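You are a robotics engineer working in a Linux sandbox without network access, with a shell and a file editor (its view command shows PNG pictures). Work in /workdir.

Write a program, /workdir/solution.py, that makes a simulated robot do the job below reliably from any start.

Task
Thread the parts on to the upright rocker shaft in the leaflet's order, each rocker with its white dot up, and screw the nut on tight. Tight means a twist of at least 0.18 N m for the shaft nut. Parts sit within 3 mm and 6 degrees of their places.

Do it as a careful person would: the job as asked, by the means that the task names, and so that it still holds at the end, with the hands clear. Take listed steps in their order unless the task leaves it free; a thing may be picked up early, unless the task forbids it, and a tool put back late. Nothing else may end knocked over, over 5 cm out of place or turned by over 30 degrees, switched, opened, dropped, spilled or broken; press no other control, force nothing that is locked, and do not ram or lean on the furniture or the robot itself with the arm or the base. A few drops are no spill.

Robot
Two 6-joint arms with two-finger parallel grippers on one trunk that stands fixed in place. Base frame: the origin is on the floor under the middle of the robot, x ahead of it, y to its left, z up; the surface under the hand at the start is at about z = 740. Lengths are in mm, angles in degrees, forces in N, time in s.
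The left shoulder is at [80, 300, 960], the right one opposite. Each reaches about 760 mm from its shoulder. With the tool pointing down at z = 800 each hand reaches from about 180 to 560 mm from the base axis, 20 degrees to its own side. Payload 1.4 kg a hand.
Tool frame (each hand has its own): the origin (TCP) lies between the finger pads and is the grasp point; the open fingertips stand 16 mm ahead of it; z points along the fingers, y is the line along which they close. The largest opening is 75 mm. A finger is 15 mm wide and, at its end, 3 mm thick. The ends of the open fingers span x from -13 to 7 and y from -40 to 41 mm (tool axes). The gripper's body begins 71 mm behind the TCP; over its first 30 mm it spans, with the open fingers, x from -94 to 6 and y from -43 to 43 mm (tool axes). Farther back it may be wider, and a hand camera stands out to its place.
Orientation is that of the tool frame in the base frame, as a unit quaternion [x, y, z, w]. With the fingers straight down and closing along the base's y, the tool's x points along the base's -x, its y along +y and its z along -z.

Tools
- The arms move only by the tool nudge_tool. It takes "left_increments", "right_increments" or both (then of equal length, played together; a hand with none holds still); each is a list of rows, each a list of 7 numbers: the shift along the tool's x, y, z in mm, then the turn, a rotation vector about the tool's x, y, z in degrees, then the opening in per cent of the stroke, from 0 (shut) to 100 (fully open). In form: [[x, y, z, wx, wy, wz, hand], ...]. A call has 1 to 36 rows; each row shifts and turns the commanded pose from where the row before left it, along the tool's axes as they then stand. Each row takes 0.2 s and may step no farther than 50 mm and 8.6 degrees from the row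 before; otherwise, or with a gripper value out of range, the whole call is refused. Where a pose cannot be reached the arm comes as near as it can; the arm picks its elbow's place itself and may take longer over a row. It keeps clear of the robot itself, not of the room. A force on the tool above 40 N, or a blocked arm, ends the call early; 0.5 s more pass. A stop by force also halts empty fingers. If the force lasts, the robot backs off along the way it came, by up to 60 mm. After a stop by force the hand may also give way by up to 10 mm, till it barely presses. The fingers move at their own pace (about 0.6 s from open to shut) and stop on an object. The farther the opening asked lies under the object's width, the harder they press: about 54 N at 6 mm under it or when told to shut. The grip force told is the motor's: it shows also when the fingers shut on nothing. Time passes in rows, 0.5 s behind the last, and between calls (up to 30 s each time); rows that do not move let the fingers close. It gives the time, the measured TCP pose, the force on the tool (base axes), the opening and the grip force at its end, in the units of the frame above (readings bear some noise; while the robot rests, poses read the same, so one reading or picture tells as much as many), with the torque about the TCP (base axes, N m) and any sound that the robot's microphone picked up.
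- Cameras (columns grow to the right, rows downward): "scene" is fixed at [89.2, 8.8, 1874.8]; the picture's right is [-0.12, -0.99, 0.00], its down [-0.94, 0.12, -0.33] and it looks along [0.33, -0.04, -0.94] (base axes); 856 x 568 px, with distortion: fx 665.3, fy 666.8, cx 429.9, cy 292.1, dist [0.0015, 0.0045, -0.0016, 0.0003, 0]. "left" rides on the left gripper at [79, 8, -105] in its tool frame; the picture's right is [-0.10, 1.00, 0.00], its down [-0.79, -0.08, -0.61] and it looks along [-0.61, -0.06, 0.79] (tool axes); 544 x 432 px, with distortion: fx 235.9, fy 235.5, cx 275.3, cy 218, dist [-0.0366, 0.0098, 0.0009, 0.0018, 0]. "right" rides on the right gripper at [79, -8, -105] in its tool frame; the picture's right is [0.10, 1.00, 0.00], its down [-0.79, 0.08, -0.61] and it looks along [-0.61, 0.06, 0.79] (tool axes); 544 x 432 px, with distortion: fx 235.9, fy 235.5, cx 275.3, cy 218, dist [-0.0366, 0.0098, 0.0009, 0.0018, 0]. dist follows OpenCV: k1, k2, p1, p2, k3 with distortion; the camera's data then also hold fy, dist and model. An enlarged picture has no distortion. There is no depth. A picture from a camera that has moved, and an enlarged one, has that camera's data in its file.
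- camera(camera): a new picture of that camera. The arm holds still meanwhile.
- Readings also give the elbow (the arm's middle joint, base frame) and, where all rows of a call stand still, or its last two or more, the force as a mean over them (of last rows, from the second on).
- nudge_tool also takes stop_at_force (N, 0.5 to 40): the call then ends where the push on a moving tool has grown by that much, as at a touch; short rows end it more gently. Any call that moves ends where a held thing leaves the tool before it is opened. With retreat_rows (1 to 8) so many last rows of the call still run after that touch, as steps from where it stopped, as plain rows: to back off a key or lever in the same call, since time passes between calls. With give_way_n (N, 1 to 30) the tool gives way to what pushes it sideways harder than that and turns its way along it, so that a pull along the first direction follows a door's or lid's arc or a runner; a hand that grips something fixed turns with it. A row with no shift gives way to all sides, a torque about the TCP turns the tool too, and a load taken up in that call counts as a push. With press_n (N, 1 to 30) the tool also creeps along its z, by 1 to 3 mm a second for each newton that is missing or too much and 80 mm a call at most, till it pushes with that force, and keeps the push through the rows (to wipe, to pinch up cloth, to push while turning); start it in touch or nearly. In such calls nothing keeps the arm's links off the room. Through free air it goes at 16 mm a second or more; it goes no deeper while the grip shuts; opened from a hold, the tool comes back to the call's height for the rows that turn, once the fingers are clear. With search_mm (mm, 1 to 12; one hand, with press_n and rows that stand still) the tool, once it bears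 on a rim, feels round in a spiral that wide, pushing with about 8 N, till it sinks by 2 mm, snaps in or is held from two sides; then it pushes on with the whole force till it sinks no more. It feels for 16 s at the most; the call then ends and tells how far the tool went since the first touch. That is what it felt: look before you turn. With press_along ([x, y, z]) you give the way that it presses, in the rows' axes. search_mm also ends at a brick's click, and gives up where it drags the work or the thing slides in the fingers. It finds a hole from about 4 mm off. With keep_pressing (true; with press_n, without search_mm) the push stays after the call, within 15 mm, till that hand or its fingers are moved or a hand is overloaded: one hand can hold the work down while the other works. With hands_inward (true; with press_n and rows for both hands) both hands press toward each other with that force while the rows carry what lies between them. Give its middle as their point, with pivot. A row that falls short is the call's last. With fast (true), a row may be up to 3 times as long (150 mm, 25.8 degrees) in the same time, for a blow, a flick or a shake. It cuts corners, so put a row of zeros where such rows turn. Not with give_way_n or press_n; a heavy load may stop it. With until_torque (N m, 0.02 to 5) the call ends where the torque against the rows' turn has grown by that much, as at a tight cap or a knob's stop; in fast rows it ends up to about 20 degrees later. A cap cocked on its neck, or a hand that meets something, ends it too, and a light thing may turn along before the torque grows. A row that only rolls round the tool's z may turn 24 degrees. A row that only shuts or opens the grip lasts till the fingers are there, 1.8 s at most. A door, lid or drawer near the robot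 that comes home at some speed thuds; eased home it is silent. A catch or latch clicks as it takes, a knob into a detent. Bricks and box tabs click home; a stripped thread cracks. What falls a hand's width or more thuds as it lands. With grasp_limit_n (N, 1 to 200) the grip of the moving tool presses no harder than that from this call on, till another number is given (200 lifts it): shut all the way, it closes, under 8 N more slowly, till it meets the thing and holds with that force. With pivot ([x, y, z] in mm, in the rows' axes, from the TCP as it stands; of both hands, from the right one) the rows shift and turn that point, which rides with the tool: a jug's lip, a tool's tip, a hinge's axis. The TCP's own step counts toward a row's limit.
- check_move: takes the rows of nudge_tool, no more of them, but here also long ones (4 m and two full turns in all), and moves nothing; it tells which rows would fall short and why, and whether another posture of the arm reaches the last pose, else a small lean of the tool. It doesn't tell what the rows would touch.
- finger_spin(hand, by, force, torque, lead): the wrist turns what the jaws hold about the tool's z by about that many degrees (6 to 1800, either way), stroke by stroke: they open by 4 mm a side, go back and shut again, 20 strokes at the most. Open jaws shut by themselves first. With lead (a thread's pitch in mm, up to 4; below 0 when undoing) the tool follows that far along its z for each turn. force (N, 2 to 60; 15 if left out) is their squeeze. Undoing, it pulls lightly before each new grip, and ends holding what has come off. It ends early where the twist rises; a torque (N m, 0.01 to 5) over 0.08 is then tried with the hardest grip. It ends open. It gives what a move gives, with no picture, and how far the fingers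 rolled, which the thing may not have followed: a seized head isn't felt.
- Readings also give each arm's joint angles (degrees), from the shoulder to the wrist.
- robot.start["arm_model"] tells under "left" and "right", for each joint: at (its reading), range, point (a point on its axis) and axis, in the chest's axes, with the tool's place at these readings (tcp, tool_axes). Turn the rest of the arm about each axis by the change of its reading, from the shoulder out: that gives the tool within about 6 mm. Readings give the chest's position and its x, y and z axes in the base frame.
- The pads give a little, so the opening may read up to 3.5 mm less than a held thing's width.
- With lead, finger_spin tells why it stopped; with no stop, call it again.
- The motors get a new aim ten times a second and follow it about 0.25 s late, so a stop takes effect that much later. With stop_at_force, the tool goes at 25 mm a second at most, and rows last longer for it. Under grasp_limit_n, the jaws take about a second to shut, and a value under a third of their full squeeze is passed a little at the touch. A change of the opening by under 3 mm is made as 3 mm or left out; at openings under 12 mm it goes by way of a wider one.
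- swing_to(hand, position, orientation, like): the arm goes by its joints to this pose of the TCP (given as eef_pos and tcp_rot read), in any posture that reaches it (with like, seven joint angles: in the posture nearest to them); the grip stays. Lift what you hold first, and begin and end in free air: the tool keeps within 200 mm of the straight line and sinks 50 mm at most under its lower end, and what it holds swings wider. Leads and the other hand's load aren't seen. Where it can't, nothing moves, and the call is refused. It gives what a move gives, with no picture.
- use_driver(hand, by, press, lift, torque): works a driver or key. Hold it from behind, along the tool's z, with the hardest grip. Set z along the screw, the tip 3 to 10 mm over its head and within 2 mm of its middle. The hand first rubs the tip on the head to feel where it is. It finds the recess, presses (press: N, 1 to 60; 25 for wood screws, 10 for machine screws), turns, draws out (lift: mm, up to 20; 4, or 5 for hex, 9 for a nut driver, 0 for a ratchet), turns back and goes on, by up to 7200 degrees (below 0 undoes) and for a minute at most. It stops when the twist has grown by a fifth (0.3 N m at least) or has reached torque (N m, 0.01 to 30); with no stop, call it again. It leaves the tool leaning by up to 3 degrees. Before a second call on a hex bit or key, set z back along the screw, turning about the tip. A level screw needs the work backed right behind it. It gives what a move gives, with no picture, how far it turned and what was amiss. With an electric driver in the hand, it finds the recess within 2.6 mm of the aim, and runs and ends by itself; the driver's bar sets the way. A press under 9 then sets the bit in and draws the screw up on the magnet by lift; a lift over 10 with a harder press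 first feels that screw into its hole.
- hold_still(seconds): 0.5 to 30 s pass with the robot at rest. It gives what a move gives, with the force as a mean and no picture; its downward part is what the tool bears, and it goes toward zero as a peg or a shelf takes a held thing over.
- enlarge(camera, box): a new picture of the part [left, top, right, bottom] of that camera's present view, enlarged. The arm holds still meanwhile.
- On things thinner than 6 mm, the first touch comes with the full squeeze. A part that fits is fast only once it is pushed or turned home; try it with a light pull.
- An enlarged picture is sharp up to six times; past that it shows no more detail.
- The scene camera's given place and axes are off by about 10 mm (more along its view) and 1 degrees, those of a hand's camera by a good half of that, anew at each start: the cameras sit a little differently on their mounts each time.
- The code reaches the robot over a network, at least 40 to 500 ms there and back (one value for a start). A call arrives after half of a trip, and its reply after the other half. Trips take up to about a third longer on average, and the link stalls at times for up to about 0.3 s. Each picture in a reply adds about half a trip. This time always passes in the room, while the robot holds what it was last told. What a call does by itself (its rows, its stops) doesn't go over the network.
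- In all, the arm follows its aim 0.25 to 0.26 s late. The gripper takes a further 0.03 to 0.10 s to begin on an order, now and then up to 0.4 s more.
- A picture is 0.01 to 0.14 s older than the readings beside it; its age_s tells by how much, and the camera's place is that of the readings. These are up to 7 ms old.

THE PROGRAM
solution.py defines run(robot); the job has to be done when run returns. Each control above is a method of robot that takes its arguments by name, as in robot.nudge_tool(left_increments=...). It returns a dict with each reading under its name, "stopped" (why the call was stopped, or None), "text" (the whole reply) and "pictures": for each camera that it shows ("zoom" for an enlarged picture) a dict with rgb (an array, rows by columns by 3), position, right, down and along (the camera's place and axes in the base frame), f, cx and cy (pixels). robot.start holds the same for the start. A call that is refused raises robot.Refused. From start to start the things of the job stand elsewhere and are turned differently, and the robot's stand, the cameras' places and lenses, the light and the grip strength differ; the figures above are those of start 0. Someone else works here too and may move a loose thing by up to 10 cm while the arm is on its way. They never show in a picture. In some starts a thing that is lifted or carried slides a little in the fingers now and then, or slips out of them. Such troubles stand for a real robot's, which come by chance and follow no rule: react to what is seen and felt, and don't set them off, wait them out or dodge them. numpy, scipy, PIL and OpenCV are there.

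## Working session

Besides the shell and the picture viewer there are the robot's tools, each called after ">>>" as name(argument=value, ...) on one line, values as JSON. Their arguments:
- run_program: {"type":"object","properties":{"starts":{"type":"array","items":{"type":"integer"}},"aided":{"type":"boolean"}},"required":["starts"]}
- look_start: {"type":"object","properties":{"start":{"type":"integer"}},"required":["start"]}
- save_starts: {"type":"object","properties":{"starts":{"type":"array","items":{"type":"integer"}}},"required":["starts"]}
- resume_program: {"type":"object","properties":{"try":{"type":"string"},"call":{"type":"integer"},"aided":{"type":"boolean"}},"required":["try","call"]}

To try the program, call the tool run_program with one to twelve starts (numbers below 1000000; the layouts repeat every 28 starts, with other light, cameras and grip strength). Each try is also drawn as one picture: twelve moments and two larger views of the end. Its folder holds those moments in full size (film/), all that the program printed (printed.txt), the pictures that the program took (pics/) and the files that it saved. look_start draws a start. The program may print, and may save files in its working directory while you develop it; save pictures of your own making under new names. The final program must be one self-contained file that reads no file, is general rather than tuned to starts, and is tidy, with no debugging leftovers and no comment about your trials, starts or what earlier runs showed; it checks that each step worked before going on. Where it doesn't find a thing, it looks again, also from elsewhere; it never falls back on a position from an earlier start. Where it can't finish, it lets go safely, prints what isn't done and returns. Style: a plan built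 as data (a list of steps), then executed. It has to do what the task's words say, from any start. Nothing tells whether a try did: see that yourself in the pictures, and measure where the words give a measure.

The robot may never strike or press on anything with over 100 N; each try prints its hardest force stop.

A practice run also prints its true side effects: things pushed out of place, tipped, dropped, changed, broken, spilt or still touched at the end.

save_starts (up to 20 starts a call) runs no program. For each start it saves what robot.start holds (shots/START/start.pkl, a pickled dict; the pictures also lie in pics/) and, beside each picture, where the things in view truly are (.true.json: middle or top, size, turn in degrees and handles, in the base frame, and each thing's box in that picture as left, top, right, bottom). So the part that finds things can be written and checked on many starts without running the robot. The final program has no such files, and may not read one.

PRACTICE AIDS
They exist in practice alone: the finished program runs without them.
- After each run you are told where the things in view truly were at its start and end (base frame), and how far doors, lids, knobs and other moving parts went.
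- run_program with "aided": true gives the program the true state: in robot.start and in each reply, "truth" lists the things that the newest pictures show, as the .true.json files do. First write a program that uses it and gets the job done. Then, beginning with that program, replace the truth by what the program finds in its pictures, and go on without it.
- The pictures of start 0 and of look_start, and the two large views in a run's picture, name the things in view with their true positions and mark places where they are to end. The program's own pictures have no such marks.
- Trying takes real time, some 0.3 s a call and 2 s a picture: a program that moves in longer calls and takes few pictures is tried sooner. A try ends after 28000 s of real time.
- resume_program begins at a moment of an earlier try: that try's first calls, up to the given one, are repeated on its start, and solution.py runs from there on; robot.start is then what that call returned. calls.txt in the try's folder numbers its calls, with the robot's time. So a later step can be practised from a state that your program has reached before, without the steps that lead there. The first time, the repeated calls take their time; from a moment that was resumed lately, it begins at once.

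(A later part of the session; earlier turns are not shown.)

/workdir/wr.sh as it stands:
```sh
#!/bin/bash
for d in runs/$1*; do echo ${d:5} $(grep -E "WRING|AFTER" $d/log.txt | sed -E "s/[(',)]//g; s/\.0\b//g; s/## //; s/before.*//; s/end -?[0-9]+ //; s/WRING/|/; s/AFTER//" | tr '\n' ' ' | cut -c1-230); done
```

```bash
cd /workdir && for d in runs/082*; do echo $d; grep -E "^Q scene|choice .* nut|STEP 29|stack nut" $d/log.txt | cut -c1-64; done; ./wr.sh 082
```

```text
runs/082_start1003
Q scene 0 [(0.87, 1), (0.54, 0), (0.41, 1)]
## choice lay nut [ 301. -480.] -2 right (270, 20, 0) m0.1 (arra
Q scene 0 [(0.84, 1), (0.57, 0), (0.36, 1)]
## choice push nut [ 243. -413.] 10 right (255, 40, 0) m0.2 [ 31
Q scene 0 [(0.84, 1), (0.56, 0), (0.39, 1)]
## choice push nut [ 289. -492.] -10 right (300, 30, 0) m0.0 [ 4
Q scene 0 [(0.85, 1), (0.45, 0), (0.39, 1)]
## choice push nut [ 327. -519.] 0 right (315, 30, 0) m0.0 [  0.
Q scene 0 [(0.87, 1), (0.41, 0), (0.45, 1)]
## choice push nut [ 329. -561.] 3 right (315, 30, 0) m0.0 [ 2. 
Q scene 0 [(0.85, 1), (0.46, 0), (0.37, 1)]
## choice push nut [ 330. -521.] 2 right (300, 30, 0) m0.0 [-21.
Q scene 0 [(0.88, 1), (0.54, 0), (0.44, 1)]
## choice lay nut [ 312. -488.] 4 right (300, 30, 0) m1.2 (array
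Q scene 0 [(0.72, 1), (0.56, 0), (0.32, 0)]
## choice roll nut [454. -67.] 5 right (105, -30, 0) m1.4 (15.0,
Q scene 90 [(0.41, 0), (0.33, 1), (0.67, 1)]
## choice roll nut [451. -71.] -70 right (180, -18, 0) m6.5 (15.
## STEP 29 start the nut on its thread at call 668
## choice roll nut [452. -79.] 0 right (315, -30, 0) m1.7 (15.0,
## choice lay nut [454. -75.] -44 right (164, 30, 16) m2.0 (arra
## choice roll nut [ 407. -174.] 150 right (180, -18, 0) m7.3 (1
## choice roll nut [ 400. -175.] 1 right (315, -30, 0) m5.4 (15.
## choice lay nut [ 389. -185.] -46 right (-8, 25, 8) m1.9 (arra
## choice roll nut [ 487. -156.] 119 right (180, -18, 0) m7.1 (1
## choice roll nut [ 480. -157.] 2 right (105, -30, 0) m4.3 (15.
## choice lay nut [ 476. -156.] 105 left (180, 40, 0) m2.0 (arra
## stack nut None truth [('inl', 777.0, -136.0, 0), ('sha', 793.
## choice roll nut [ 379. -188.] 150 right (180, -18, 0) m7.3 (1
## choice roll nut [ 377. -183.] 7 right (315, -30, 0) m4.3 (15.
## choice lay nut [ 372. -190.] -39 right (-8, 25, 8) m1.9 (arra
## choice roll nut [ 477. -166.] 120 right (180, -18, 0) m7.2 (1
## choice roll nut [ 475. -163.] -8 right (105, -30, 0) m3.8 (15
## choice lay nut [ 467. -164.] 96 left (188, 40, 8) m2.0 (array
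## choice roll nut [ 375. -189.] 150 right (180, -18, 0) m7.3 (1
## choice roll nut [ 372. -186.] 4 right (330, -30, 0) m3.5 (15.
## stack nut None truth [('inl', 777.0, -136.0, 0), ('sha', 793.
## choice lay nut [ 367. -192.] -29 right (-8, 25, 8) m1.9 (arra
## choice roll nut [ 473. -150.] 117 right (180, -18, 0) m7.1 (1
## choice roll nut [ 472. -149.] 2 right (105, -30, 0) m5.3 (15.
## choice lay nut [ 470. -149.] 106 left (188, 35, 8) m2.0 (arra
## choice roll nut [ 380. -188.] 150 right (180, -18, 0) m7.3 (1
## choice roll nut [ 379. -190.] -1 right (330, -30, 0) m3.8 (15
## choice lay nut [ 379. -189.] -31 right (-8, 25, 8) m1.9 (arra
## choice roll nut [ 486. -154.] 120 right (180, -18, 0) m7.1 (1
## stack nut None truth [('inl', 777.0, -136.0, 0), ('sha', 793.
## choice roll nut [ 483. -154.] -7 right (300, -30, 0) m3.6 (15
## choice roll nut [ 504. -145.] -68 right (180, -18, 0) m2.0 (1
## choice roll nut [ 505. -146.] -2 right (105, -30, 0) m2.6 (15
## choice lay nut [ 505. -144.] 103 right (188, 30, 8) m2.0 (arr
## choice roll nut [ 404. -174.] 148 right (180, -18, 0) m7.3 (1
## choice roll nut [ 400. -172.] 3 right (315, -30, 0) m4.8 (15.
## choice lay nut [ 403. -163.] -36 right (8, 20, 8) m1.6 (array
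## choice roll nut [ 514. -208.] -89 right (180, -18, 0) m6.1 (1
## stack nut None truth [('inl', 777.0, -136.0, 0), ('sha', 793.
## choice roll nut [ 513. -209.] 3 right (90, -30, 0) m2.8 (15.0
## choice lay nut [ 518. -211.] 92 right (188, 25, 8) m2.0 (arra
## choice roll nut [ 410. -174.] 150 right (180, -18, 0) m7.3 (1
## choice roll nut [ 403. -179.] 3 right (315, -30, 0) m4.6 (15.
## choice lay nut [ 398. -184.] -44 right (-8, 25, 8) m1.9 (arra
## choice roll nut [ 492. -151.] 120 right (180, -18, 0) m7.1 (1
## choice roll nut [ 490. -152.] 5 right (300, -30, 0) m1.0 (15.
## choice lay nut [ 491. -147.] -55 right (164, 30, 16) m2.0 (ar
## stack nut None truth [('inl', 777.0, -136.0, 0), ('sha', 793.
## choice roll nut [ 391. -184.] 150 right (180, -18, 0) m7.3 (1
## choice roll nut [ 386. -184.] 0 right (330, -30, 0) m3.3 (15.
## choice lay nut [ 387. -178.] -33 right (-8, 25, 8) m1.9 (arra
## choice roll nut [ 490. -155.] 120 right (180, -18, 0) m7.1 (1
## choice roll nut [ 488. -148.] -7 right (300, -30, 0) m3.7 (15
## choice lay nut [ 479. -149.] -67 right (180, 25, 0) m2.0 (arr
## choice roll nut [ 377. -199.] 150 right (180, -18, 0) m7.3 (1
## choice roll nut [ 371. -196.] 4 right (330, -30, 0) m3.5 (15.
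## stack nut None truth [('inl', 777.0, -136.0, 0), ('sha', 793.
## choice lay nut [ 371. -193.] -24 right (-8, 25, 8) m1.9 (arra
## choice roll nut [ 480. -161.] 120 right (180, -18, 0) m7.1 (1
## choice roll nut [ 479. -162.] 12 right (285, -30, 0) m5.3 (15
## choice lay nut [ 484. -161.] -62 right (172, 25, 8) m2.0 (arr
## choice roll nut [ 384. -186.] 148 right (180, -18, 0) m7.3 (1
## choice roll nut [ 379. -188.] 2 right (330, -30, 0) m1.6 (15.
## choice lay nut [ 375. -195.] -25 right (-8, 25, 8) m1.9 (arra
## choice roll nut [ 480. -163.] 120 right (180, -18, 0) m7.1 (1
## stack nut None truth [('inl', 777.0, -136.0, 0), ('sha', 793.
## choice roll nut [ 473. -158.] -2 right (300, -30, 0) m5.3 (15
## choice lay nut [ 485. -150.] -59 right (172, 25, 8) m2.0 (arr
## choice roll nut [ 382. -194.] 151 right (180, -18, 0) m7.3 (1
## choice roll nut [ 377. -193.] -1 right (330, -30, 0) m1.9 (15
## choice lay nut [ 380. -187.] -27 right (-8, 25, 8) m1.9 (arra
## choice roll nut [ 484. -160.] 120 right (180, -18, 0) m7.1 (1
## choice roll nut [ 483. -162.] 2 right (105, -30, 0) m3.9 (15.
## choice lay nut [ 488. -159.] 106 left (188, 40, 8) m2.0 (arra
## stack nut None truth [('inl', 777.0, -136.0, 0), ('sha', 793.
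## choice roll nut [ 386. -181.] 151 right (180, -18, 0) m7.3 (1
## choice roll nut [ 378. -183.] 3 right (330, -30, 0) m1.6 (15.
## choice lay nut [ 375. -184.] -27 right (-8, 25, 8) m1.9 (arra
## choice roll nut [ 480. -164.] 120 right (180, -18, 0) m7.2 (1
## choice roll nut [ 478. -166.] 0 right (105, -30, 0) m5.3 (15.
## choice lay nut [ 478. -165.] 105 left (188, 40, 8) m2.0 (arra
## choice roll nut [ 376. -187.] 151 right (180, -18, 0) m7.3 (1
## choice roll nut [ 374. -188.] -4 right (330, -30, 0) m2.3 (15
## stack nut None truth [('inl', 777.0, -136.0, 0), ('sha', 793.
## choice lay nut [ 370. -194.] -35 right (-8, 25, 8) m1.9 (arra
## choice roll nut [ 474. -166.] 114 right (180, -18, 0) m7.1 (1
## choice roll nut [ 471. -162.] 4 right (300, -30, 0) m3.4 (15.
## choice lay nut [ 474. -156.] -49 right (164, 20, 16) m1.9 (ar
## choice roll nut [ 337. -540.] 90 right (180, -18, 0) m7.3 (15
## choice roll nut [ 337. -534.] 5 right (30, -30, 0) m4.1 (15.0
## choice lay nut [ 334. -535.] 35 right (196, 30, 16) m2.0 (arr
## choice roll nut [ 392. -189.] 148 right (180, -18, 0) m7.3 (1
## stack nut None truth [('inl', 777.0, -136.0, 0), ('sha', 793.
## choice roll nut [ 391. -191.] -4 right (330, -30, 0) m1.8 (15
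## choice lay nut [ 392. -187.] -34 right (-8, 25, 8) m1.9 (arra
## choice roll nut [ 490. -153.] 119 right (180, -18, 0) m7.1 (1
## choice roll nut [ 489. -154.] 3 right (105, -30, 0) m2.5 (15.
## choice lay nut [ 488. -153.] 108 left (180, 40, 0) m2.0 (arra
## choice roll nut [ 387. -180.] 150 right (180, -18, 0) m7.3 (1
## choice roll nut [ 383. -180.] -7 right (330, -30, 0) m2.4 (15
## choice lay nut [ 380. -182.] -39 right (-8, 25, 8) m1.9 (arra
## stack nut None truth [('inl', 777.0, -136.0, 0), ('sha', 793.
## choice roll nut [ 487. -161.] 121 right (180, -18, 0) m7.2 (1
## choice roll nut [ 484. -160.] 9 right (285, -30, 0) m5.3 (15.
## choice lay nut [ 480. -163.] -65 right (172, 30, 8) m2.0 (arr
## choice roll nut [ 385. -182.] 148 right (180, -18, 0) m7.3 (1
## choice roll nut [ 380. -179.] -5 right (330, -30, 0) m2.3 (15
## choice lay nut [ 384. -170.] -27 right (-8, 25, 8) m1.9 (arra
## choice roll nut [ 490. -161.] 119 right (180, -18, 0) m7.1 (1
## choice roll nut [ 486. -156.] 1 right (105, -30, 0) m5.3 (15.
## stack nut None truth [('inl', 777.0, -136.0, 0), ('sha', 793.
runs/082_start1007
Q scene 0 [(0.78, 1), (0.54, 0), (0.3, 1)]
## choice lay nut [487. 181.] 4 left (0, 30, 0) m0.9 (array([ 26
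Q scene 0 [(0.7, 1), (0.55, 0), (0.28, 0)]
## choice roll nut [ 267. -185.] -1 right (90, -30, 0) m3.2 (15.
Q scene 90 [(0.46, 0), (0.4, 1), (0.62, 1)]
## choice roll nut [ 254. -184.] -92 right (180, -18, 0) m7.3 (1
Q scene 180 [(0.75, 0), (0.8, 1), (0.32, 0)]
## STEP 29 start the nut on its thread at call 556
## choice roll nut [ 253. -187.] 5 right (90, -30, 0) m5.4 (15.0
## choice roll nut [ 250. -184.] 95 right (0, -18, 0) m7.2 (15.0
## choice take nut [ 249. -193.] 0 left (285, 30, 0) m17.1 (13.3
## stack nut [ 9.  -0.1] truth [('inl', 777.0, -90.0, 0), ('sha'
## stack nut [ 0.1 -4.8] truth [('inl', 777.0, -90.0, 0), ('sha'
runs/082_start1017
Q scene 0 [(0.84, 1), (0.4, 0), (0.51, 1)]
## choice lay nut [ 491. -145.] -1 right (60, 30, 0) m1.0 (array
Q scene 0 [(0.87, 1), (0.5, 0), (0.4, 1)]
## choice roll nut [267.  56.] 6 left (255, -30, 0) m3.6 (15.0, 
Q scene 90 [(0.35, 1), (0.31, 1), (0.74, 1)]
## STEP 29 start the nut on its thread at call 546
## choice roll nut [263.  58.] 80 left (180, -18, 0) m7.3 (15.0,
## choice roll nut [268.  64.] 0 left (255, -30, 0) m5.2 (15.0, 
## choice lay nut [264.  66.] -106 left (0, 30, 0) m2.0 (array([
## choice roll nut [ 270. -100.] -90 right (180, -18, 0) m7.3 (1
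## choice roll nut [ 269. -104.] -7 right (105, -30, 0) m5.4 (15
## choice lay nut [ 260. -107.] 97 left (180, 30, 0) m2.0 (array
## choice roll nut [280.  91.] 89 left (180, -18, 0) m7.3 (15.0,
## choice roll nut [282.  98.] -10 left (270, -30, 0) m5.4 (15.0
## stack nut None truth [('inl', 777.0, -89.0, 0), ('sha', 793.0
## choice lay nut [269. 100.] -100 left (0, 30, 0) m2.0 (array([
## stack nut None truth [('inl', 777.0, -89.0, 0), ('sha', 793.0
## choice lay nut [228. 105.] -100 right (188, 30, 8) m2.0 (arra
## choice roll nut [ 280. -169.] -88 right (180, -18, 0) m7.3 (1
## stack nut None truth [('inl', 777.0, -89.0, 0), ('sha', 793.0
## choice roll nut [ 281. -203.] -2 right (90, -30, 0) m5.4 (15.
## choice lay nut [ 279. -204.] 87 left (180, 30, 0) m2.0 (array
## choice roll nut [278.  93.] 90 left (180, -18, 0) m7.3 (15.0,
## choice roll nut [280.  98.] 4 left (255, -30, 0) m5.4 (15.0, 
## choice lay nut [286.  97.] -99 right (180, 30, 0) m2.0 (array
## choice roll nut [ 278. -169.] -89 right (180, -18, 0) m3.5 (1
## choice roll nut [ 281. -173.] -2 right (90, -30, 0) m5.4 (15.
## choice lay nut [ 276. -174.] 88 left (180, 30, 0) m2.0 (array
## stack nut None truth [('inl', 777.0, -89.0, 0), ('sha', 793.0
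## choice roll nut [284.  93.] 90 left (180, -18, 0) m7.3 (15.0,
## choice roll nut [283.  94.] -5 left (255, -30, 0) m5.4 (15.0,
## choice lay nut [292.  93.] -104 right (180, 30, 0) m2.0 (arra
## choice roll nut [ 278. -169.] -91 right (180, -18, 0) m3.5 (1
## choice roll nut [ 277. -176.] -4 right (90, -30, 0) m5.4 (15.
## choice lay nut [ 264. -175.] 84 left (180, 30, 0) m2.0 (array
## stack nut None truth [('inl', 777.0, -89.0, 0), ('sha', 793.0
## choice take nut [ 263. -203.] 0 left (285, 40, 0) m17.0 (13.3
## stack nut [ 8.6 -3.6] truth [('inl', 777.0, -89.0, 0), ('sha'
## stack nut [-0.5 -4.3] truth [('inl', 777.0, -89.0, 0), ('sha'
runs/082_start393
Q scene 0 [(0.87, 1), (0.43, 0), (0.42, 1)]
## choice roll nut [350.  20.] -7 left (45, -30, 0) m2.8 (15.0, 
Q scene 90 [(0.36, 1), (0.33, 0), (0.81, 1)]
## choice roll nut [355.   7.] -144 left (180, -18, 0) m5.2 (15.
Q scene 90 [(0.19, 1), (0.29, 0), (0.75, 1)]
## choice roll nut [352.   8.] -143 left (180, -18, 0) m5.9 (15.
Q scene 90 [(0.23, 1), (0.32, 0), (0.77, 1)]
## choice roll nut [360.  -1.] -143 left (180, -18, 0) m2.2 (15.
Q scene 90 [(0.28, 1), (0.32, 0), (0.79, 1)]
## choice lay nut [358.  -1.] -144 right (180, 30, 0) m2.0 (arra
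Q scene 90 [(0.29, 1), (0.3, 0), (0.8, 1)]
## choice roll nut [ 309. -265.] -120 right (180, -18, 0) m7.3 (
Q scene 180 [(0.8, 0), (0.72, 0), (0.42, 1)]
## STEP 29 start the nut on its thread at call 915
## choice take nut [ 310. -256.] 0 right (75, 30, 0) m17.0 (13.3
## stack nut [ 5.5 -2.3] truth [('inl', 777.0, -88.0, 0), ('sha'
## stack nut [-3.4  0.6] truth [('inl', 777.0, -89.0, 0), ('sha'
082_start1003
082_start1007 | 16 0.15 0.15 gf 54.2 [exh -88 sha 90] | 4 None 0.27 gf 53.9 [exh -90 sha 36]
082_start1017 | 16 0.15 0.15 gf 58.2 [exh -87 sha -41] | 4 None 0.44 gf 58 [exh -89 sha -103]
082_start393 | 15 0.15 0.15 gf 51.5 [exh -90 sha -1] | 4 None 0.26 gf 51 [exh -92 sha -49] | 4 None 0.25 gf 51 [exh -94 sha -83] | 3 None 0.26 gf 51.2 [exh -95 sha -94] | 4 None 0.42 gf 47.8 [exh -97 sha -96]
```

```bash
cd /workdir && ls && wc -l src/*.py && diff -r src src_v10 | head -300 && cat build.sh && cat exp_head.py
```

```text
C2.pkl
W.pkl
__pycache__
base0.py
body.pkl
build.sh
dbg.py
dbg2.py
dev.py
dots.pkl
dots.py
ed.py
exp.py
exp_back.py
exp_drop.py
exp_edge.py
exp_flip.py
exp_foot.py
exp_head.py
exp_jam.py
exp_nut.py
exp_nut2.py
exp_one.py
exp_pile.py
exp_spr.py
exp_thread.py
exp_tight.py
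exp_trace.py
foot.pkl
fr.pkl
id1.pkl
id2.pkl
kin0.py
kin_12.pkl
kin_14.pkl
kin_2.pkl
kinres.pkl
lg.sh
lib0.py
meas.py
meas2.py
mk.py
mont.py
o1.txt
o2.txt
o24.txt
p1.py
p2.py
p3.py
pics
r_new.pkl
r_old.pkl
resume.sh
routes.pkl
runs
shots
solution.py
src
src_v1
src_v10
src_v2
src_v3
src_v4
src_v5
src_v6
src_v7
src_v8
src_v9
st1.py
st2.py
start0
t1.py
t10.py
t100.py
t101.py
t11.py
t12.py
t13.py
t14.py
t15.py
t16.py
t17.py
t18.py
t19.py
t2.py
t20.py
t21.py
t22.py
t23.py
t24.py
t25.py
t26.py
t27.py
t3.py
t30.py
t31.py
t4.py
t40.py
t41.py
t42.py
t43.py
t44.py
t45.py
t46.py
t5.py
t50.py
t51.py
t52.py
t53.py
t6.py
t60.py
t61.py
t62.py
t63.py
t64.py
t65.py
t66.py
t67.py
t7.py
t70.py
t71.py
t72.py
t73.py
t74.py
t75.py
t76.py
t77.py
t78.py
t79.py
t8.py
t80.py
t81.py
t82.py
t83.py
t84.py
t85.py
t86.py
t87.py
t9.py
t90.py
t91.py
t92.py
t93.py
t94.py
t95.py
t96.py
t97.py
t98.py
t99.py
tune.py
view
wr.sh
    92 src/a_geom.py
   160 src/b_shapes.py
   180 src/c_fit.py
    67 src/d_reach.py
   147 src/e_room.py
   309 src/f_arm.py
    98 src/g_chart.py
   152 src/h_kinds.py
   183 src/i_bench.py
   249 src/j_plan.py
   533 src/k_job.py
  2170 total
diff -r src/b_shapes.py src_v10/b_shapes.py
118c118
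< def nut(boss=10.25, brim=14.3):
---
> def nut():
120c120
<                    rims=[(boss, 0), (brim, 4), (13.6, 14), (5.4, 13.5), (5.4, 0)])]
---
>                    rims=[(10.25, 0), (14.3, 4.05), (13.6, 14), (5.4, 13.5), (5.4, 0)])]
diff -r src/h_kinds.py src_v10/h_kinds.py
16,17d15
< ON_RIM = ON_SIDE._replace(frame=pose((-9, 0, 14.3), turn([0, 90, 0])), slants=[0])
< ON_HEAD = Tumble(FACE_DOWN.frame, range(0, 360, 15), -30, [(0, 19, 52), (0, 15, 51)])     # as far as on to its rim
25,26c23
<     wood in redness and yellowness by amounts within tint. A fit counts from the quality least. A dot marks a part's
<     top, a boss its underside.
---
>     wood in redness and yellowness by amounts within tint. A fit counts from the quality least.
30c27
<                  tumble=None, boss=False):
---
>                  tumble=None):
33c30
<         self.least, self.sides, self.dot, self.tumble, self.boss = least, sides, dot, tumble, boss
---
>         self.least, self.sides, self.dot, self.tumble = least, sides, dot, tumble
43,45c40
<         """Whether paint, dot and boss agree with a fit. Where glare hides a metal's tint, a closer fit has to do."""
<         if self.boss and shows_boss(picture, fit.frame, self.height) == (self.tumble is None):
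<             return False
---
>         """Whether the paint and the dot agree with a fit. Where glare hides a metal's tint, a closer fit has to do."""
60,67d54
< def shows_boss(picture, frame, height):
<     """Whether the edge of a boss draws a dark ring on the face at this height."""
<     spokes = ring_points(1, 0, np.pi / 36.1)[0][:, None] * np.arange(7.5, 12.6, 0.2)[:, None] + height * UP
<     light = tones(sample(picture.rgb, picture.project(carry(frame, spokes))))[..., 2].reshape(18, 4, -1).mean(1)
<     banks = np.minimum(np.maximum.accumulate(light, 1), np.maximum.accumulate(light[:, ::-1], 1)[:, ::-1])
<     return np.percentile((banks - light).max(1), 35) > 0.25
< 
< 
92,95c79
< NUT = Kind("nut", nut(), 14, 28.6, 10.3, 0.42, ring_points(10, 14, 4)[0], [(-3, 3), (1.0, 20)], boss=True)
< FALLEN_NUTS = [Kind("nut", nut(10.4, 13.5), 14, 28.6, 7.3, 0.5, NUT.paint, NUT.tint, tumble=ON_HEAD, boss=True),
<                Kind("nut", nut(10.4, 13.9), 28.6, 28.6, 14, 0.45, [(0, y, 28 - y * y / 24) for y in range(-10, 11)],
<                     NUT.tint, (0, 180), tumble=ON_RIM)]
---
> NUT = Kind("nut", nut(), 14, 28.6, 10.3, 0.42, ring_points(10, 14, 4)[0], [(-3, 3), (1.0, 20)])
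97c81
<          *FALLEN_INLETS, *FALLEN_EXHAUSTS, *FALLEN_PEDESTALS, FALLEN_SPRING, *FALLEN_NUTS]
---
>          *FALLEN_INLETS, *FALLEN_EXHAUSTS, *FALLEN_PEDESTALS, FALLEN_SPRING]
diff -r src/k_job.py src_v10/k_job.py
236c236
<         for _ in range(8):
---
>         for _ in range(6):
#!/bin/bash
cd /workdir; if [ "$1" = exp ]; then cat src/[a-y]_*.py dbg.py exp.py > solution.py; elif [ "$1" = dbg ]; then cat src/[a-y]_*.py dbg.py dbg2.py > solution.py; else cat src/[a-y]_*.py > solution.py; fi; python3 -m py_compile solution.py

def qualities(tag,pic,place,true):
    qs=[]
    for kind in [NUT,*FALLEN_NUTS]:
        fit=_bf(pic,kind.solids,[level(place,y) for y in (range(0,360,10) if kind.sides else [0])],25,spread(20,20,0,0,0,20) if tag=='scene' else spread(8,8,2,1,1,20))
        qs.append((round(float(fit.quality),2),int(kind.looks_right(pic,fit))))
    _n[0]+=1; pickle.dump((tag,pic.rgb,pic.frame,pic.f,pic.middle,place,true),open(f'nut{_n[0]:03d}.pkl','wb'))
    log('Q',tag,true,qs)
def nut_truth(b):
    b.overview(); T=[t for t in _spy[0].truth if t['name']=='shaft nut']; return (np.array([*T[0]['centre'][:2],740.]),T[0].get('tilt')) if T else (None,None)
_sob=Job.see_on_bench
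_tilt=[0]
def sob(arm,part,doubt):
    qualities('hand',arm.view(part.corners,doubt),part.frame[:3,3],_tilt[0]); return _sob(arm,part,doubt)
def flips(job):
    b=job.bench; flipped=False
    for n in range(9):
        b.parts=[p for p in b.parts if p.kind.name!='nut']; b.survey(); place,tilt=nut_truth(b); _tilt[0]=tilt
        P=b.loose(NUT)
        if not P:
            print('lost',place,tilt); qualities('scene',b.picture([place],55),place,tilt); break
        p=P[0]; qualities('scene',b.picture([p.frame[:3,3]],55),p.frame[:3,3],tilt)
        flipped|=tilt>130
        if flipped: FALLEN_NUTS[1].tumble=ON_RIM; break
        seen=KINDS.index(p.kind)
        if tilt<20: p.kind=FALLEN_NUTS[0]
        FALLEN_NUTS[1].tumble=ON_RIM if flipped else ON_RIM._replace(slants=[180])
        def act():
            c=choose(b,job.arms,[p],[]); log('DO',c.how,'seen as',seen)
            if tilt<20: k=copy.copy(p.kind); k.solids=NUT.solids; p.kind=k
            getattr(job,c.how)(c)
        if not job.attempt('x',act): job.recover()
import copy
PLAN[3]=Step('flips',flips)
```

```bash
cd /workdir && cat src/h_kinds.py src/i_bench.py
```

```text
# ---------------------------------------------------------------- the parts

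# How a part may come to lie when it falls: the pose of its shape, the slants and the lean from which a hand takes it,
# and the way (ahead, up, lean) along which that hand, canted about the part's x, rolls it over.
Tumble = namedtuple("Tumble", "frame slants lean way cant", defaults=[0])
FACE_DOWN = Tumble(pose(14 * UP, turn([180, 0, 0])), [0], -24,
                   [(48, 38, 57), (36, 30, 57), (16, 23, 54), (0, 17, 49), (-10, 14, 45)])
ON_EDGES = [Tumble(pose((0, 7, 12.5), turn([90, 0, 0]) @ turn(UP * angle)), [0, 180], 28,
                   [(0, 26, 28), (0, 23, 28)], -52) for angle in (-11, 191)]
ON_FOOT = Tumble(pose((-9, 0, 32), np.roll(np.eye(3), 1, 0)), [0, 180], 50, [(18, 31, 15), (28, 23, 15), (36, 12, 15)])
ON_FLANK = Tumble(pose((14, 9, 13.6), turn([90, 0, 0]) @ turn(UP * -111.4)), [0, 180], 28,
                  [(0, 29, 28), (0, 26, 28)], -52)
ON_SIDE = Tumble(pose((-10, 0, 10.65), turn([0, 90, 0])), [0, 180], -18, [(0, 17, 48), (0, 13, 45)])
ON_RIM = ON_SIDE._replace(frame=pose((-9, 0, 14.3), turn([0, 90, 0])), slants=[0])
ON_HEAD = Tumble(FACE_DOWN.frame, range(0, 360, 15), -30, [(0, 19, 52), (0, 15, 51)])     # as far as on to its rim


class Kind:
    """A kind of part, the right way up or after a tumble.

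    height and width are its hub's, and the fingers take it at grip_height. They come from one of its sides (headings
    from its own x; none for a round part). balls cover what juts out. Its paint, at the points named, differs from
    wood in redness and yellowness by amounts within tint. A fit counts from the quality least. A dot marks a part's
    top, a boss its underside.
    """

    def __init__(self, name, shape, height, width, grip_height, least, paint, tint, sides=(), balls=(), dot=None,
                 tumble=None, boss=False):
        self.name, self.height, self.width, self.grip_height = name, height, width, grip_height
        self.solids = placed(shape, tumble.frame if tumble else np.eye(4))
        self.least, self.sides, self.dot, self.tumble, self.boss = least, sides, dot, tumble, boss
        self.paint, self.tint = np.array(paint, float), np.array(tint, float)
        self.balls = np.array([(0, 0, height / 2, width / 2 + 1), *balls], float)
        lows, highs = self.balls[:, :2] - self.balls[:, 3:], self.balls[:, :2] + self.balls[:, 3:]
        self.corners = box((*lows.min(0), 0), (*highs.max(0), height)).corners

    def balls_at(self, frame):
        return np.c_[carry(frame, self.balls[:, :3]), self.balls[:, 3]]

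    def looks_right(self, picture, fit):
        """Whether paint, dot and boss agree with a fit. Where glare hides a metal's tint, a closer fit has to do."""
        if self.boss and shows_boss(picture, fit.frame, self.height) == (self.tumble is None):
            return False
        wood = tone_at(picture, fit.frame[:3, 3] * [1, 1, 0] + TABLE * UP + ring_points(48, 0, 5)[0])
        paint = tone_at(picture, carry(fit.frame, self.paint))
        tint = (paint - wood)[:2]
        tinted = ((tint > self.tint[:, 0]) & (tint < self.tint[:, 1])).all()
        if self.dot:
            contrast = tone_at(picture, carry(fit.frame, self.dot + ring_points(1.5, 0, 1)[0])) - paint
            return tinted and (self.tumble is None) == (contrast[2] > 0.2 and norm(contrast) > 1.4)
        return tinted or (paint[2] - wood[2] > 0.35 and fit.quality > self.least + 0.2)


def tone_at(picture, points):
    return np.median(tones(sample(picture.rgb, picture.project(points))), 0)


def shows_boss(picture, frame, height):
    """Whether the edge of a boss draws a dark ring on the face at this height."""
    spokes = ring_points(1, 0, np.pi / 36.1)[0][:, None] * np.arange(7.5, 12.6, 0.2)[:, None] + height * UP
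    light = tones(sample(picture.rgb, picture.project(carry(frame, spokes))))[..., 2].reshape(18, 4, -1).mean(1)
    banks = np.minimum(np.maximum.accumulate(light, 1), np.maximum.accumulate(light[:, ::-1], 1)[:, ::-1])
    return np.percentile((banks - light).max(1), 35) > 0.25


def rocker_kinds(name, nose, tint):
    paint = [(-14, 3, 12), (-14, -3, 12), (-18, 0, 12), (-17, 3, 12), (-17, -3, 12)]
    balls = [(18, 0, 7, 9), (nose, 0, 7, 8), (-26, 6, 7, 8), (-26, -6, 7, 8)]
    dot, ridge = (12 + nose * 0.22, 0.4, 12), [(0, -3, 25), (0, 3, 25), (-15, 0, 22), (15, 0, 16), (20, 0, 15)]
    ends = [(0, 0, 12, 13), (19, 0, 9, 9), (nose, 0, 6, 8), (-28, 0, 12, 8), (-25, 0, 24, 8)]
    return ([Kind(name, rocker(nose), 14, 25, 9.5, 0.45, paint, tint, (0, 180), balls, dot, tumble)
             for tumble in (None, FACE_DOWN)]
            + [Kind(name, rocker(nose), 31, 14, 19, 0.5, ridge, tint, (0, 180), ends, None, edge) for edge in ON_EDGES])


GREY = [(-3.4, 0.2), (-3.2, -0.7)]
INLET, *FALLEN_INLETS = rocker_kinds("blue inlet rocker", 32, [(-20, -1.4), (-20, -1.8)])
EXHAUST, *FALLEN_EXHAUSTS = rocker_kinds("red exhaust rocker", 36, [(0.2, 20), (-4, 0.5)])
PEDESTAL = Kind("pedestal", pedestal(), 18, 27.2, 13.5, 0.32, [(x, y, 18) for x in (-5, 0, 5) for y in (-17, -22)],
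                GREY, (90, -90), [(x, -26, 9, 10) for x in (-17, 0, 17)])
FALLEN_PEDESTALS = [
    Kind("pedestal", pedestal(), 45.6, 27.2, 30, 0.55, [(x, y, 44) for x in (-5, 0, 5) for y in (-7, 7)],
         GREY, (0, 180), [(0, 0, 33, 14), (0, -15, 5, 11), (0, 15, 5, 11)], tumble=ON_FOOT),
    Kind("pedestal", pedestal(), 47.6, 18, 22, 0.55, [(x, y, 26) for x in (9, 14, 19) for y in (-4, 4)],
         GREY, (0, 180), [(14, 0, 14, 14), (-17, 0, 10, 11), (-5, 0, 39, 11)], tumble=ON_FLANK)]
SPRING = Kind("spring", spring(), 20, 21.3, 13.5, 0.40, ring_points(9, 19.5, 4)[0], [(-30, -1.8), (-1.4, 9)])
FALLEN_SPRING = Kind("spring", spring(), 21.3, 21.3, 10, 0.5, [(x, y, 21) for x in range(-8, 9, 2) for y in (-3, 3)],
                     SPRING.tint, (0, 180), tumble=ON_SIDE)
COLLAR = Kind("collar", collar(), 8, 25.8, 7.3, 0.68, ring_points(10.2, 8, 4)[0], GREY)
NUT = Kind("nut", nut(), 14, 28.6, 10.3, 0.42, ring_points(10, 14, 4)[0], [(-3, 3), (1.0, 20)], boss=True)
FALLEN_NUTS = [Kind("nut", nut(10.4, 13.5), 14, 28.6, 7.3, 0.5, NUT.paint, NUT.tint, tumble=ON_HEAD, boss=True),
               Kind("nut", nut(10.4, 13.9), 28.6, 28.6, 14, 0.45, [(0, y, 28 - y * y / 24) for y in range(-10, 11)],
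                    NUT.tint, (0, 180), tumble=ON_RIM)]
KINDS = [INLET, EXHAUST, PEDESTAL, SPRING, COLLAR, NUT,
         *FALLEN_INLETS, *FALLEN_EXHAUSTS, *FALLEN_PEDESTALS, FALLEN_SPRING, *FALLEN_NUTS]
ORDER = [INLET, PEDESTAL, EXHAUST, SPRING] * 2 + [INLET, PEDESTAL, EXHAUST, COLLAR]     # as the leaflet has it


class Part:
    def __init__(self, kind, frame, likeness=0.0):
        self.kind, self.frame, self.likeness = kind, frame, likeness

    @property
    def balls(self):
        return self.kind.balls_at(self.frame)

    @property
    def corners(self):
        return carry(self.frame, self.kind.corners)

    @property
    def solids(self):
        return [(solid, self.frame @ frame) for solid, frame in self.kind.solids]


def best_fit(picture, solids, guesses, reach, doubt, screens=(), pitch=1.2):
    """Tries all the guesses roughly, and the likeliest ones closely."""
    fits = []
    for _, rough in search(picture, solids, guesses, reach, screens, 1.0, 2 * pitch, keep=4):
        turned = [moved(rough, spin=UP * angle) for angle in (-4, -2, 0, 2, 4)]
        (_, start), = search(picture, solids, turned, 2.5, screens, 4.0, 1.3 * pitch)
        fits.append(refine([picture], solids, start, doubt, screens, pitch=pitch))
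    return max(fits, key=lambda fit: fit.quality)


def propped_up(picture, kind, frame, screens=()):
    """A fit of a part that lies aslant on something else, about in this pose, or None."""
    fit = locate(picture, kind.solids, moved(frame, 8 * UP), spread(5, 5, 7, 11, 11, 5), screens, 150)
    return fit if fit.quality > 0.6 else None


def identify(picture, place, screens=()):
    """The part that lies near a place on the bench, or None."""
    found = []
    for kind in KINDS:
        guesses = [level(place, yaw) for yaw in (range(0, 360, 10) if kind.sides else [0])]
        fit = best_fit(picture, kind.solids, guesses, 25, spread(20, 20, 0, 0, 0, 20), screens)
        if kind.sides and fit.quality < 0.55 and kind.looks_right(picture, fit):
            fit = propped_up(picture, kind, fit.frame, screens) or fit
        if kind.looks_right(picture, fit):
            likeness = (fit.quality - kind.least) * (3 if len(kind.balls) > 1 else 1)     # a ring fits any hub
            found.append((likeness, fit.quality, Part(kind, on_table(fit.frame, picture), likeness)))
    likeness, quality, part = max(found, key=lambda entry: entry[0], default=(0, 0, None))
    return part if likeness > 0 and quality > 0.39 else None


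def on_table(frame, picture):
    """The frame moved along the line of sight to the height of the bench, and made level."""
    sight = frame[:3, 3] - picture.frame[:3, 3]
    return level(frame[:3, 3] + sight * (TABLE - frame[2, 3]) / sight[2], yaw_of(frame))


# ---------------------------------------------------------------- the bench

FIXTURE = placed(plate() + shaft(), np.eye(4))
BASE, END = placed(plate(), np.eye(4)), placed(shaft(SHOULDER - 2), pose(-TIP * UP))
SLAB = box((-50, -40, 0), (50, 40, 19)).corners
ROD = box((-12, -12, 0), (12, 12, TIP)).corners
CUPBOARD = box((-1200, 40, -TABLE), (-390, 900, 1200)).corners     # in the plate's frame
LEAD = 0.36     # degrees: a good half of what the nut, as it gets tight, drags each part round on the one below


def columns(places, radius, height):
    """Balls that fill upright columns on these places."""
    return np.array([[x, y, TABLE + z, radius] for x, y, _ in places
                     for z in np.arange(radius, height, 1.5 * radius)]).reshape(-1, 4)


def straightened(picture, frame):
    """A pose of the fixture, set right by where its plate and the end of its shaft show, each by itself."""
    for _ in range(3):
        base = refine([picture], BASE, frame, spread(2, 2, 0, 0, 0, 1), placed(shaft(), frame)).frame
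        end = locate(picture, END, base @ pose(TIP * UP), spread(2, 2, 0, 0, 0, 0), tries=1, pitch=0.5).frame
        frame = moved(base, spin=np.degrees(np.cross(base[:3, 2], unit(end[:3, 3] - base[:3, 3]))))
    return frame


class Bench:
    """What is known of the plate with its stack, of the loose parts, and of what else is in the way."""

    def __init__(self, robot, arms):
        self.robot, self.arms, self.correction = robot, arms, np.eye(4)
        self.plate = self.whole = self.top = None
        self.newest = None      # a part that is on the shaft but not yet known to sit in its place
        self.earlier = None     # a picture of the shaft without that part
        self.stack, self.parts, self.strangers, self.walls, self.clearings = [], [], [], [], []

    @property
    def seat(self):
        """How high over the bench the next part comes to sit."""
        return SEAT + sum(part.kind.height for part in self.stack)

    @property
    def lead(self):
        """How far the next part is set out of line with the plate, against the drag of the nut."""
        return LEAD * (len(self.stack) + 1)

    @property
    def seat_yaw(self):
        return yaw_of(self.plate) + self.lead

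    @property
    def threaded(self):
        return self.stack + [self.newest] * (self.newest is not None)

    @property
    def finished(self):
        """The parts as they will sit on the shaft."""
        seats = np.cumsum([SEAT] + [kind.height for kind in ORDER])
        return [Part(kind, self.on_shaft(seat)) for kind, seat in zip(ORDER, seats)]

    def loose(self, kind):
        """The loose parts of this kind, whichever way up they lie; the likeliest, if more show than are due."""
        parts = sorted((part for part in self.parts if part.kind.name == kind.name), key=lambda part: -part.likeness)
        return parts[:(ORDER[len(self.stack):] + [NUT]).count(kind)]

    def on_shaft(self, height):
        return moved(self.plate, height * UP)

    def away(self, frame):
        """How far a thing is from the shaft."""
        return norm(frame[:2, 3] - self.plate[:2, 3])

    def overview(self):
        shot = self.robot.camera(camera="scene")["pictures"]["scene"]
        self.whole = Picture(shot, self.correction @ camera_pose(shot))
        for arm in self.arms:
            for corners in arm_hulls(arm.side, arm.pose):
                self.whole.hide(corners)
        return self.whole

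    def picture(self, points, margin):
        shot = zoom(self.robot, "scene", self.whole, points, margin, 6.0)
        return Picture(shot, self.correction @ camera_pose(shot))

    def find_plate(self, charts):
        """Finds the plate among the lumps on some charts, and from its upright shaft how the scene camera is tilted."""
        for sizes, chart in itertools.product(((24, 55), (7, 24)), charts):
            for place, _ in sorted(chart.lumps(*sizes), key=lambda lump: norm(lump[0][:2])):
                picture = self.picture([place, place + TIP * UP], 70)
                guesses = [level(place, yaw) for yaw in range(0, 180, 10)]
                rough = best_fit(picture, FIXTURE, guesses, 45, spread(25, 25, 12, 1, 1, 20), pitch=2.0).frame
                fit = locate(picture, FIXTURE, level(rough[:3, 3], yaw_of(rough)), spread(3, 3, 12, 1, 1, 2), (), 40)
                if fit.quality > 0.56:
                    seen = straightened(picture, fit.frame)
                    upright = turn_vector(level(UP, yaw_of(seen)) @ inverse(seen))
                    found = on_table(swung(seen, picture.frame[:3, 3], upright), picture)
                    self.correction = found @ inverse(seen) @ self.correction
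                    self.plate = moved(found, spin=UP * 180 * (found[:2, 1] @ found[:2, 3] < 0))
                    return True
        return False

    def chart(self, picture):
        chart = Chart(picture)
        for corners in [carry(self.plate, SLAB), carry(self.plate, ROD)] + [part.corners for part in self.threaded]:
            chart.account_for(corners)
        return chart

    def survey(self, afresh=False):
        """Brings the list of loose things up to date from the scene camera, or makes it anew for all that it shows."""
        chart = self.chart(self.overview())
        if afresh:
            covered = chart.known | ~chart.seen
            self.parts = [part for part in self.parts if covered[chart.under(part.balls[:, :3])].any()]
            self.strangers = []
        self.parts = [part for part in self.parts if chart.wood[chart.under(part.balls[:, :3])].mean() < 0.3]
        self.strangers = [place for place in self.strangers if not chart.wood[cell_of(place)]]
        self.note_lumps(chart, self.picture, self.plate[:3, 3])
        self.walls, self.top = chart.walls(), chart.top
        self.clearings = [place for place in chart.clearings() if 120 < norm(place - self.plate[:3, 3]) < 290]

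    def note_lumps(self, chart, closer, centre):
        """Looks closely at each new lump round about a centre, and then at what is left over, since parts may touch."""
        for part in self.parts:
            chart.account_for(part.corners)
        picture, count = None, len(self.parts)
        for place, _ in chart.lumps(7, 32):
            known = [*self.strangers, *(ball[:3] for part in self.parts for ball in part.balls)]
            if norm(place[:2] - centre[:2]) > 500 or any(norm(place[:2] - other[:2]) < 14 for other in known):
                continue
            if picture is None or not picture.shows(picture.project(place + ring_points(50, 0, 30)[0])).all():
                picture = closer([place], 55)
            part = identify(picture, place, placed(shaft(), self.plate))
            if part is None or not chart.bears_out(part):
                self.strangers.append(place)
                continue
            rivals = [other for other in self.parts if norm(part.frame[:3, 3] - other.frame[:3, 3]) < 15]
            if all(part.likeness > other.likeness for other in rivals):
                self.parts = [other for other in self.parts if other not in rivals] + [part]
        if len(self.parts) > count:
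            self.note_lumps(chart, closer, centre)

    def look_at_shaft(self):
        self.overview()
        return self.picture([self.on_shaft(height)[:3, 3] for height in (self.seat, TIP)], 42)

    def find_on_shaft(self, kind):
        """The part of this kind that the scene camera shows over the stack and did not show before, or None."""
        picture, screens = self.look_at_shaft(), placed(shaft(), self.plate)
        yaws, found = range(0, 360, 10) if kind.sides else [0], []
        for heights, favour in (([self.seat], 0.05), (np.arange(self.seat + 8, TIP, 10), 0)):
            guesses = [moved(self.on_shaft(height), spin=yaw * UP) for height in heights for yaw in yaws]
            fit = best_fit(picture, kind.solids, guesses, 3, spread(1, 1, 3, 2, 2, 20), screens)
            before = refine([self.earlier], kind.solids, fit.frame, EXACT, screens, reaches=[2])
            sight, aside = fit.frame[:3, 3] - picture.frame[:3, 3], (self.plate - fit.frame)[:2, 3]
            frame = moved(fit.frame, sight * (aside @ sight[:2]) / (sight[:2] @ sight[:2]))
            height = frame[2, 3] - TABLE
            if fit.quality > max(0.35, before.quality + 0.15) and self.away(frame) < 2 and height > self.seat - 5:
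                found.append(Part(kind, level(self.on_shaft(height)[:3, 3], yaw_of(frame)), fit.quality + favour))
                if fit.quality > 0.7:
                    break
        return max(found, key=lambda part: part.likeness, default=None)

    def seated(self, kind, yaw):
        return Part(kind, level(self.on_shaft(self.seat)[:3, 3], yaw))

    def stack_newest(self):
        self.stack.append(self.seated(self.newest.kind, yaw_of(self.newest.frame)))
        self.newest, self.earlier = None, self.look_at_shaft()

    def room(self, things=None, with_shaft=True):
        """What is in the way: the fixed things and these parts, or all the parts as they are."""
        slab = carry(self.plate, list(itertools.product(range(-40, 41, 16), range(-30, 31, 15), [7])))
        balls = [np.c_[slab, np.full(len(slab), 11)], columns(self.strangers, 16, 60), columns(self.walls, 10, 140)]
        balls += [part.balls for part in (self.parts + self.threaded if things is None else things)]
        balls += [columns([self.plate[:3, 3]], 8, TIP)] * with_shaft
        return Room(balls, [Block(carry(self.plate, CUPBOARD), drawn=False)], self.top)

    def room_without(self, part):
        return self.room([other for other in self.parts if other is not part] + self.threaded)

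    def room_off_shaft(self):
        return self.room(self.parts, with_shaft=False)
```

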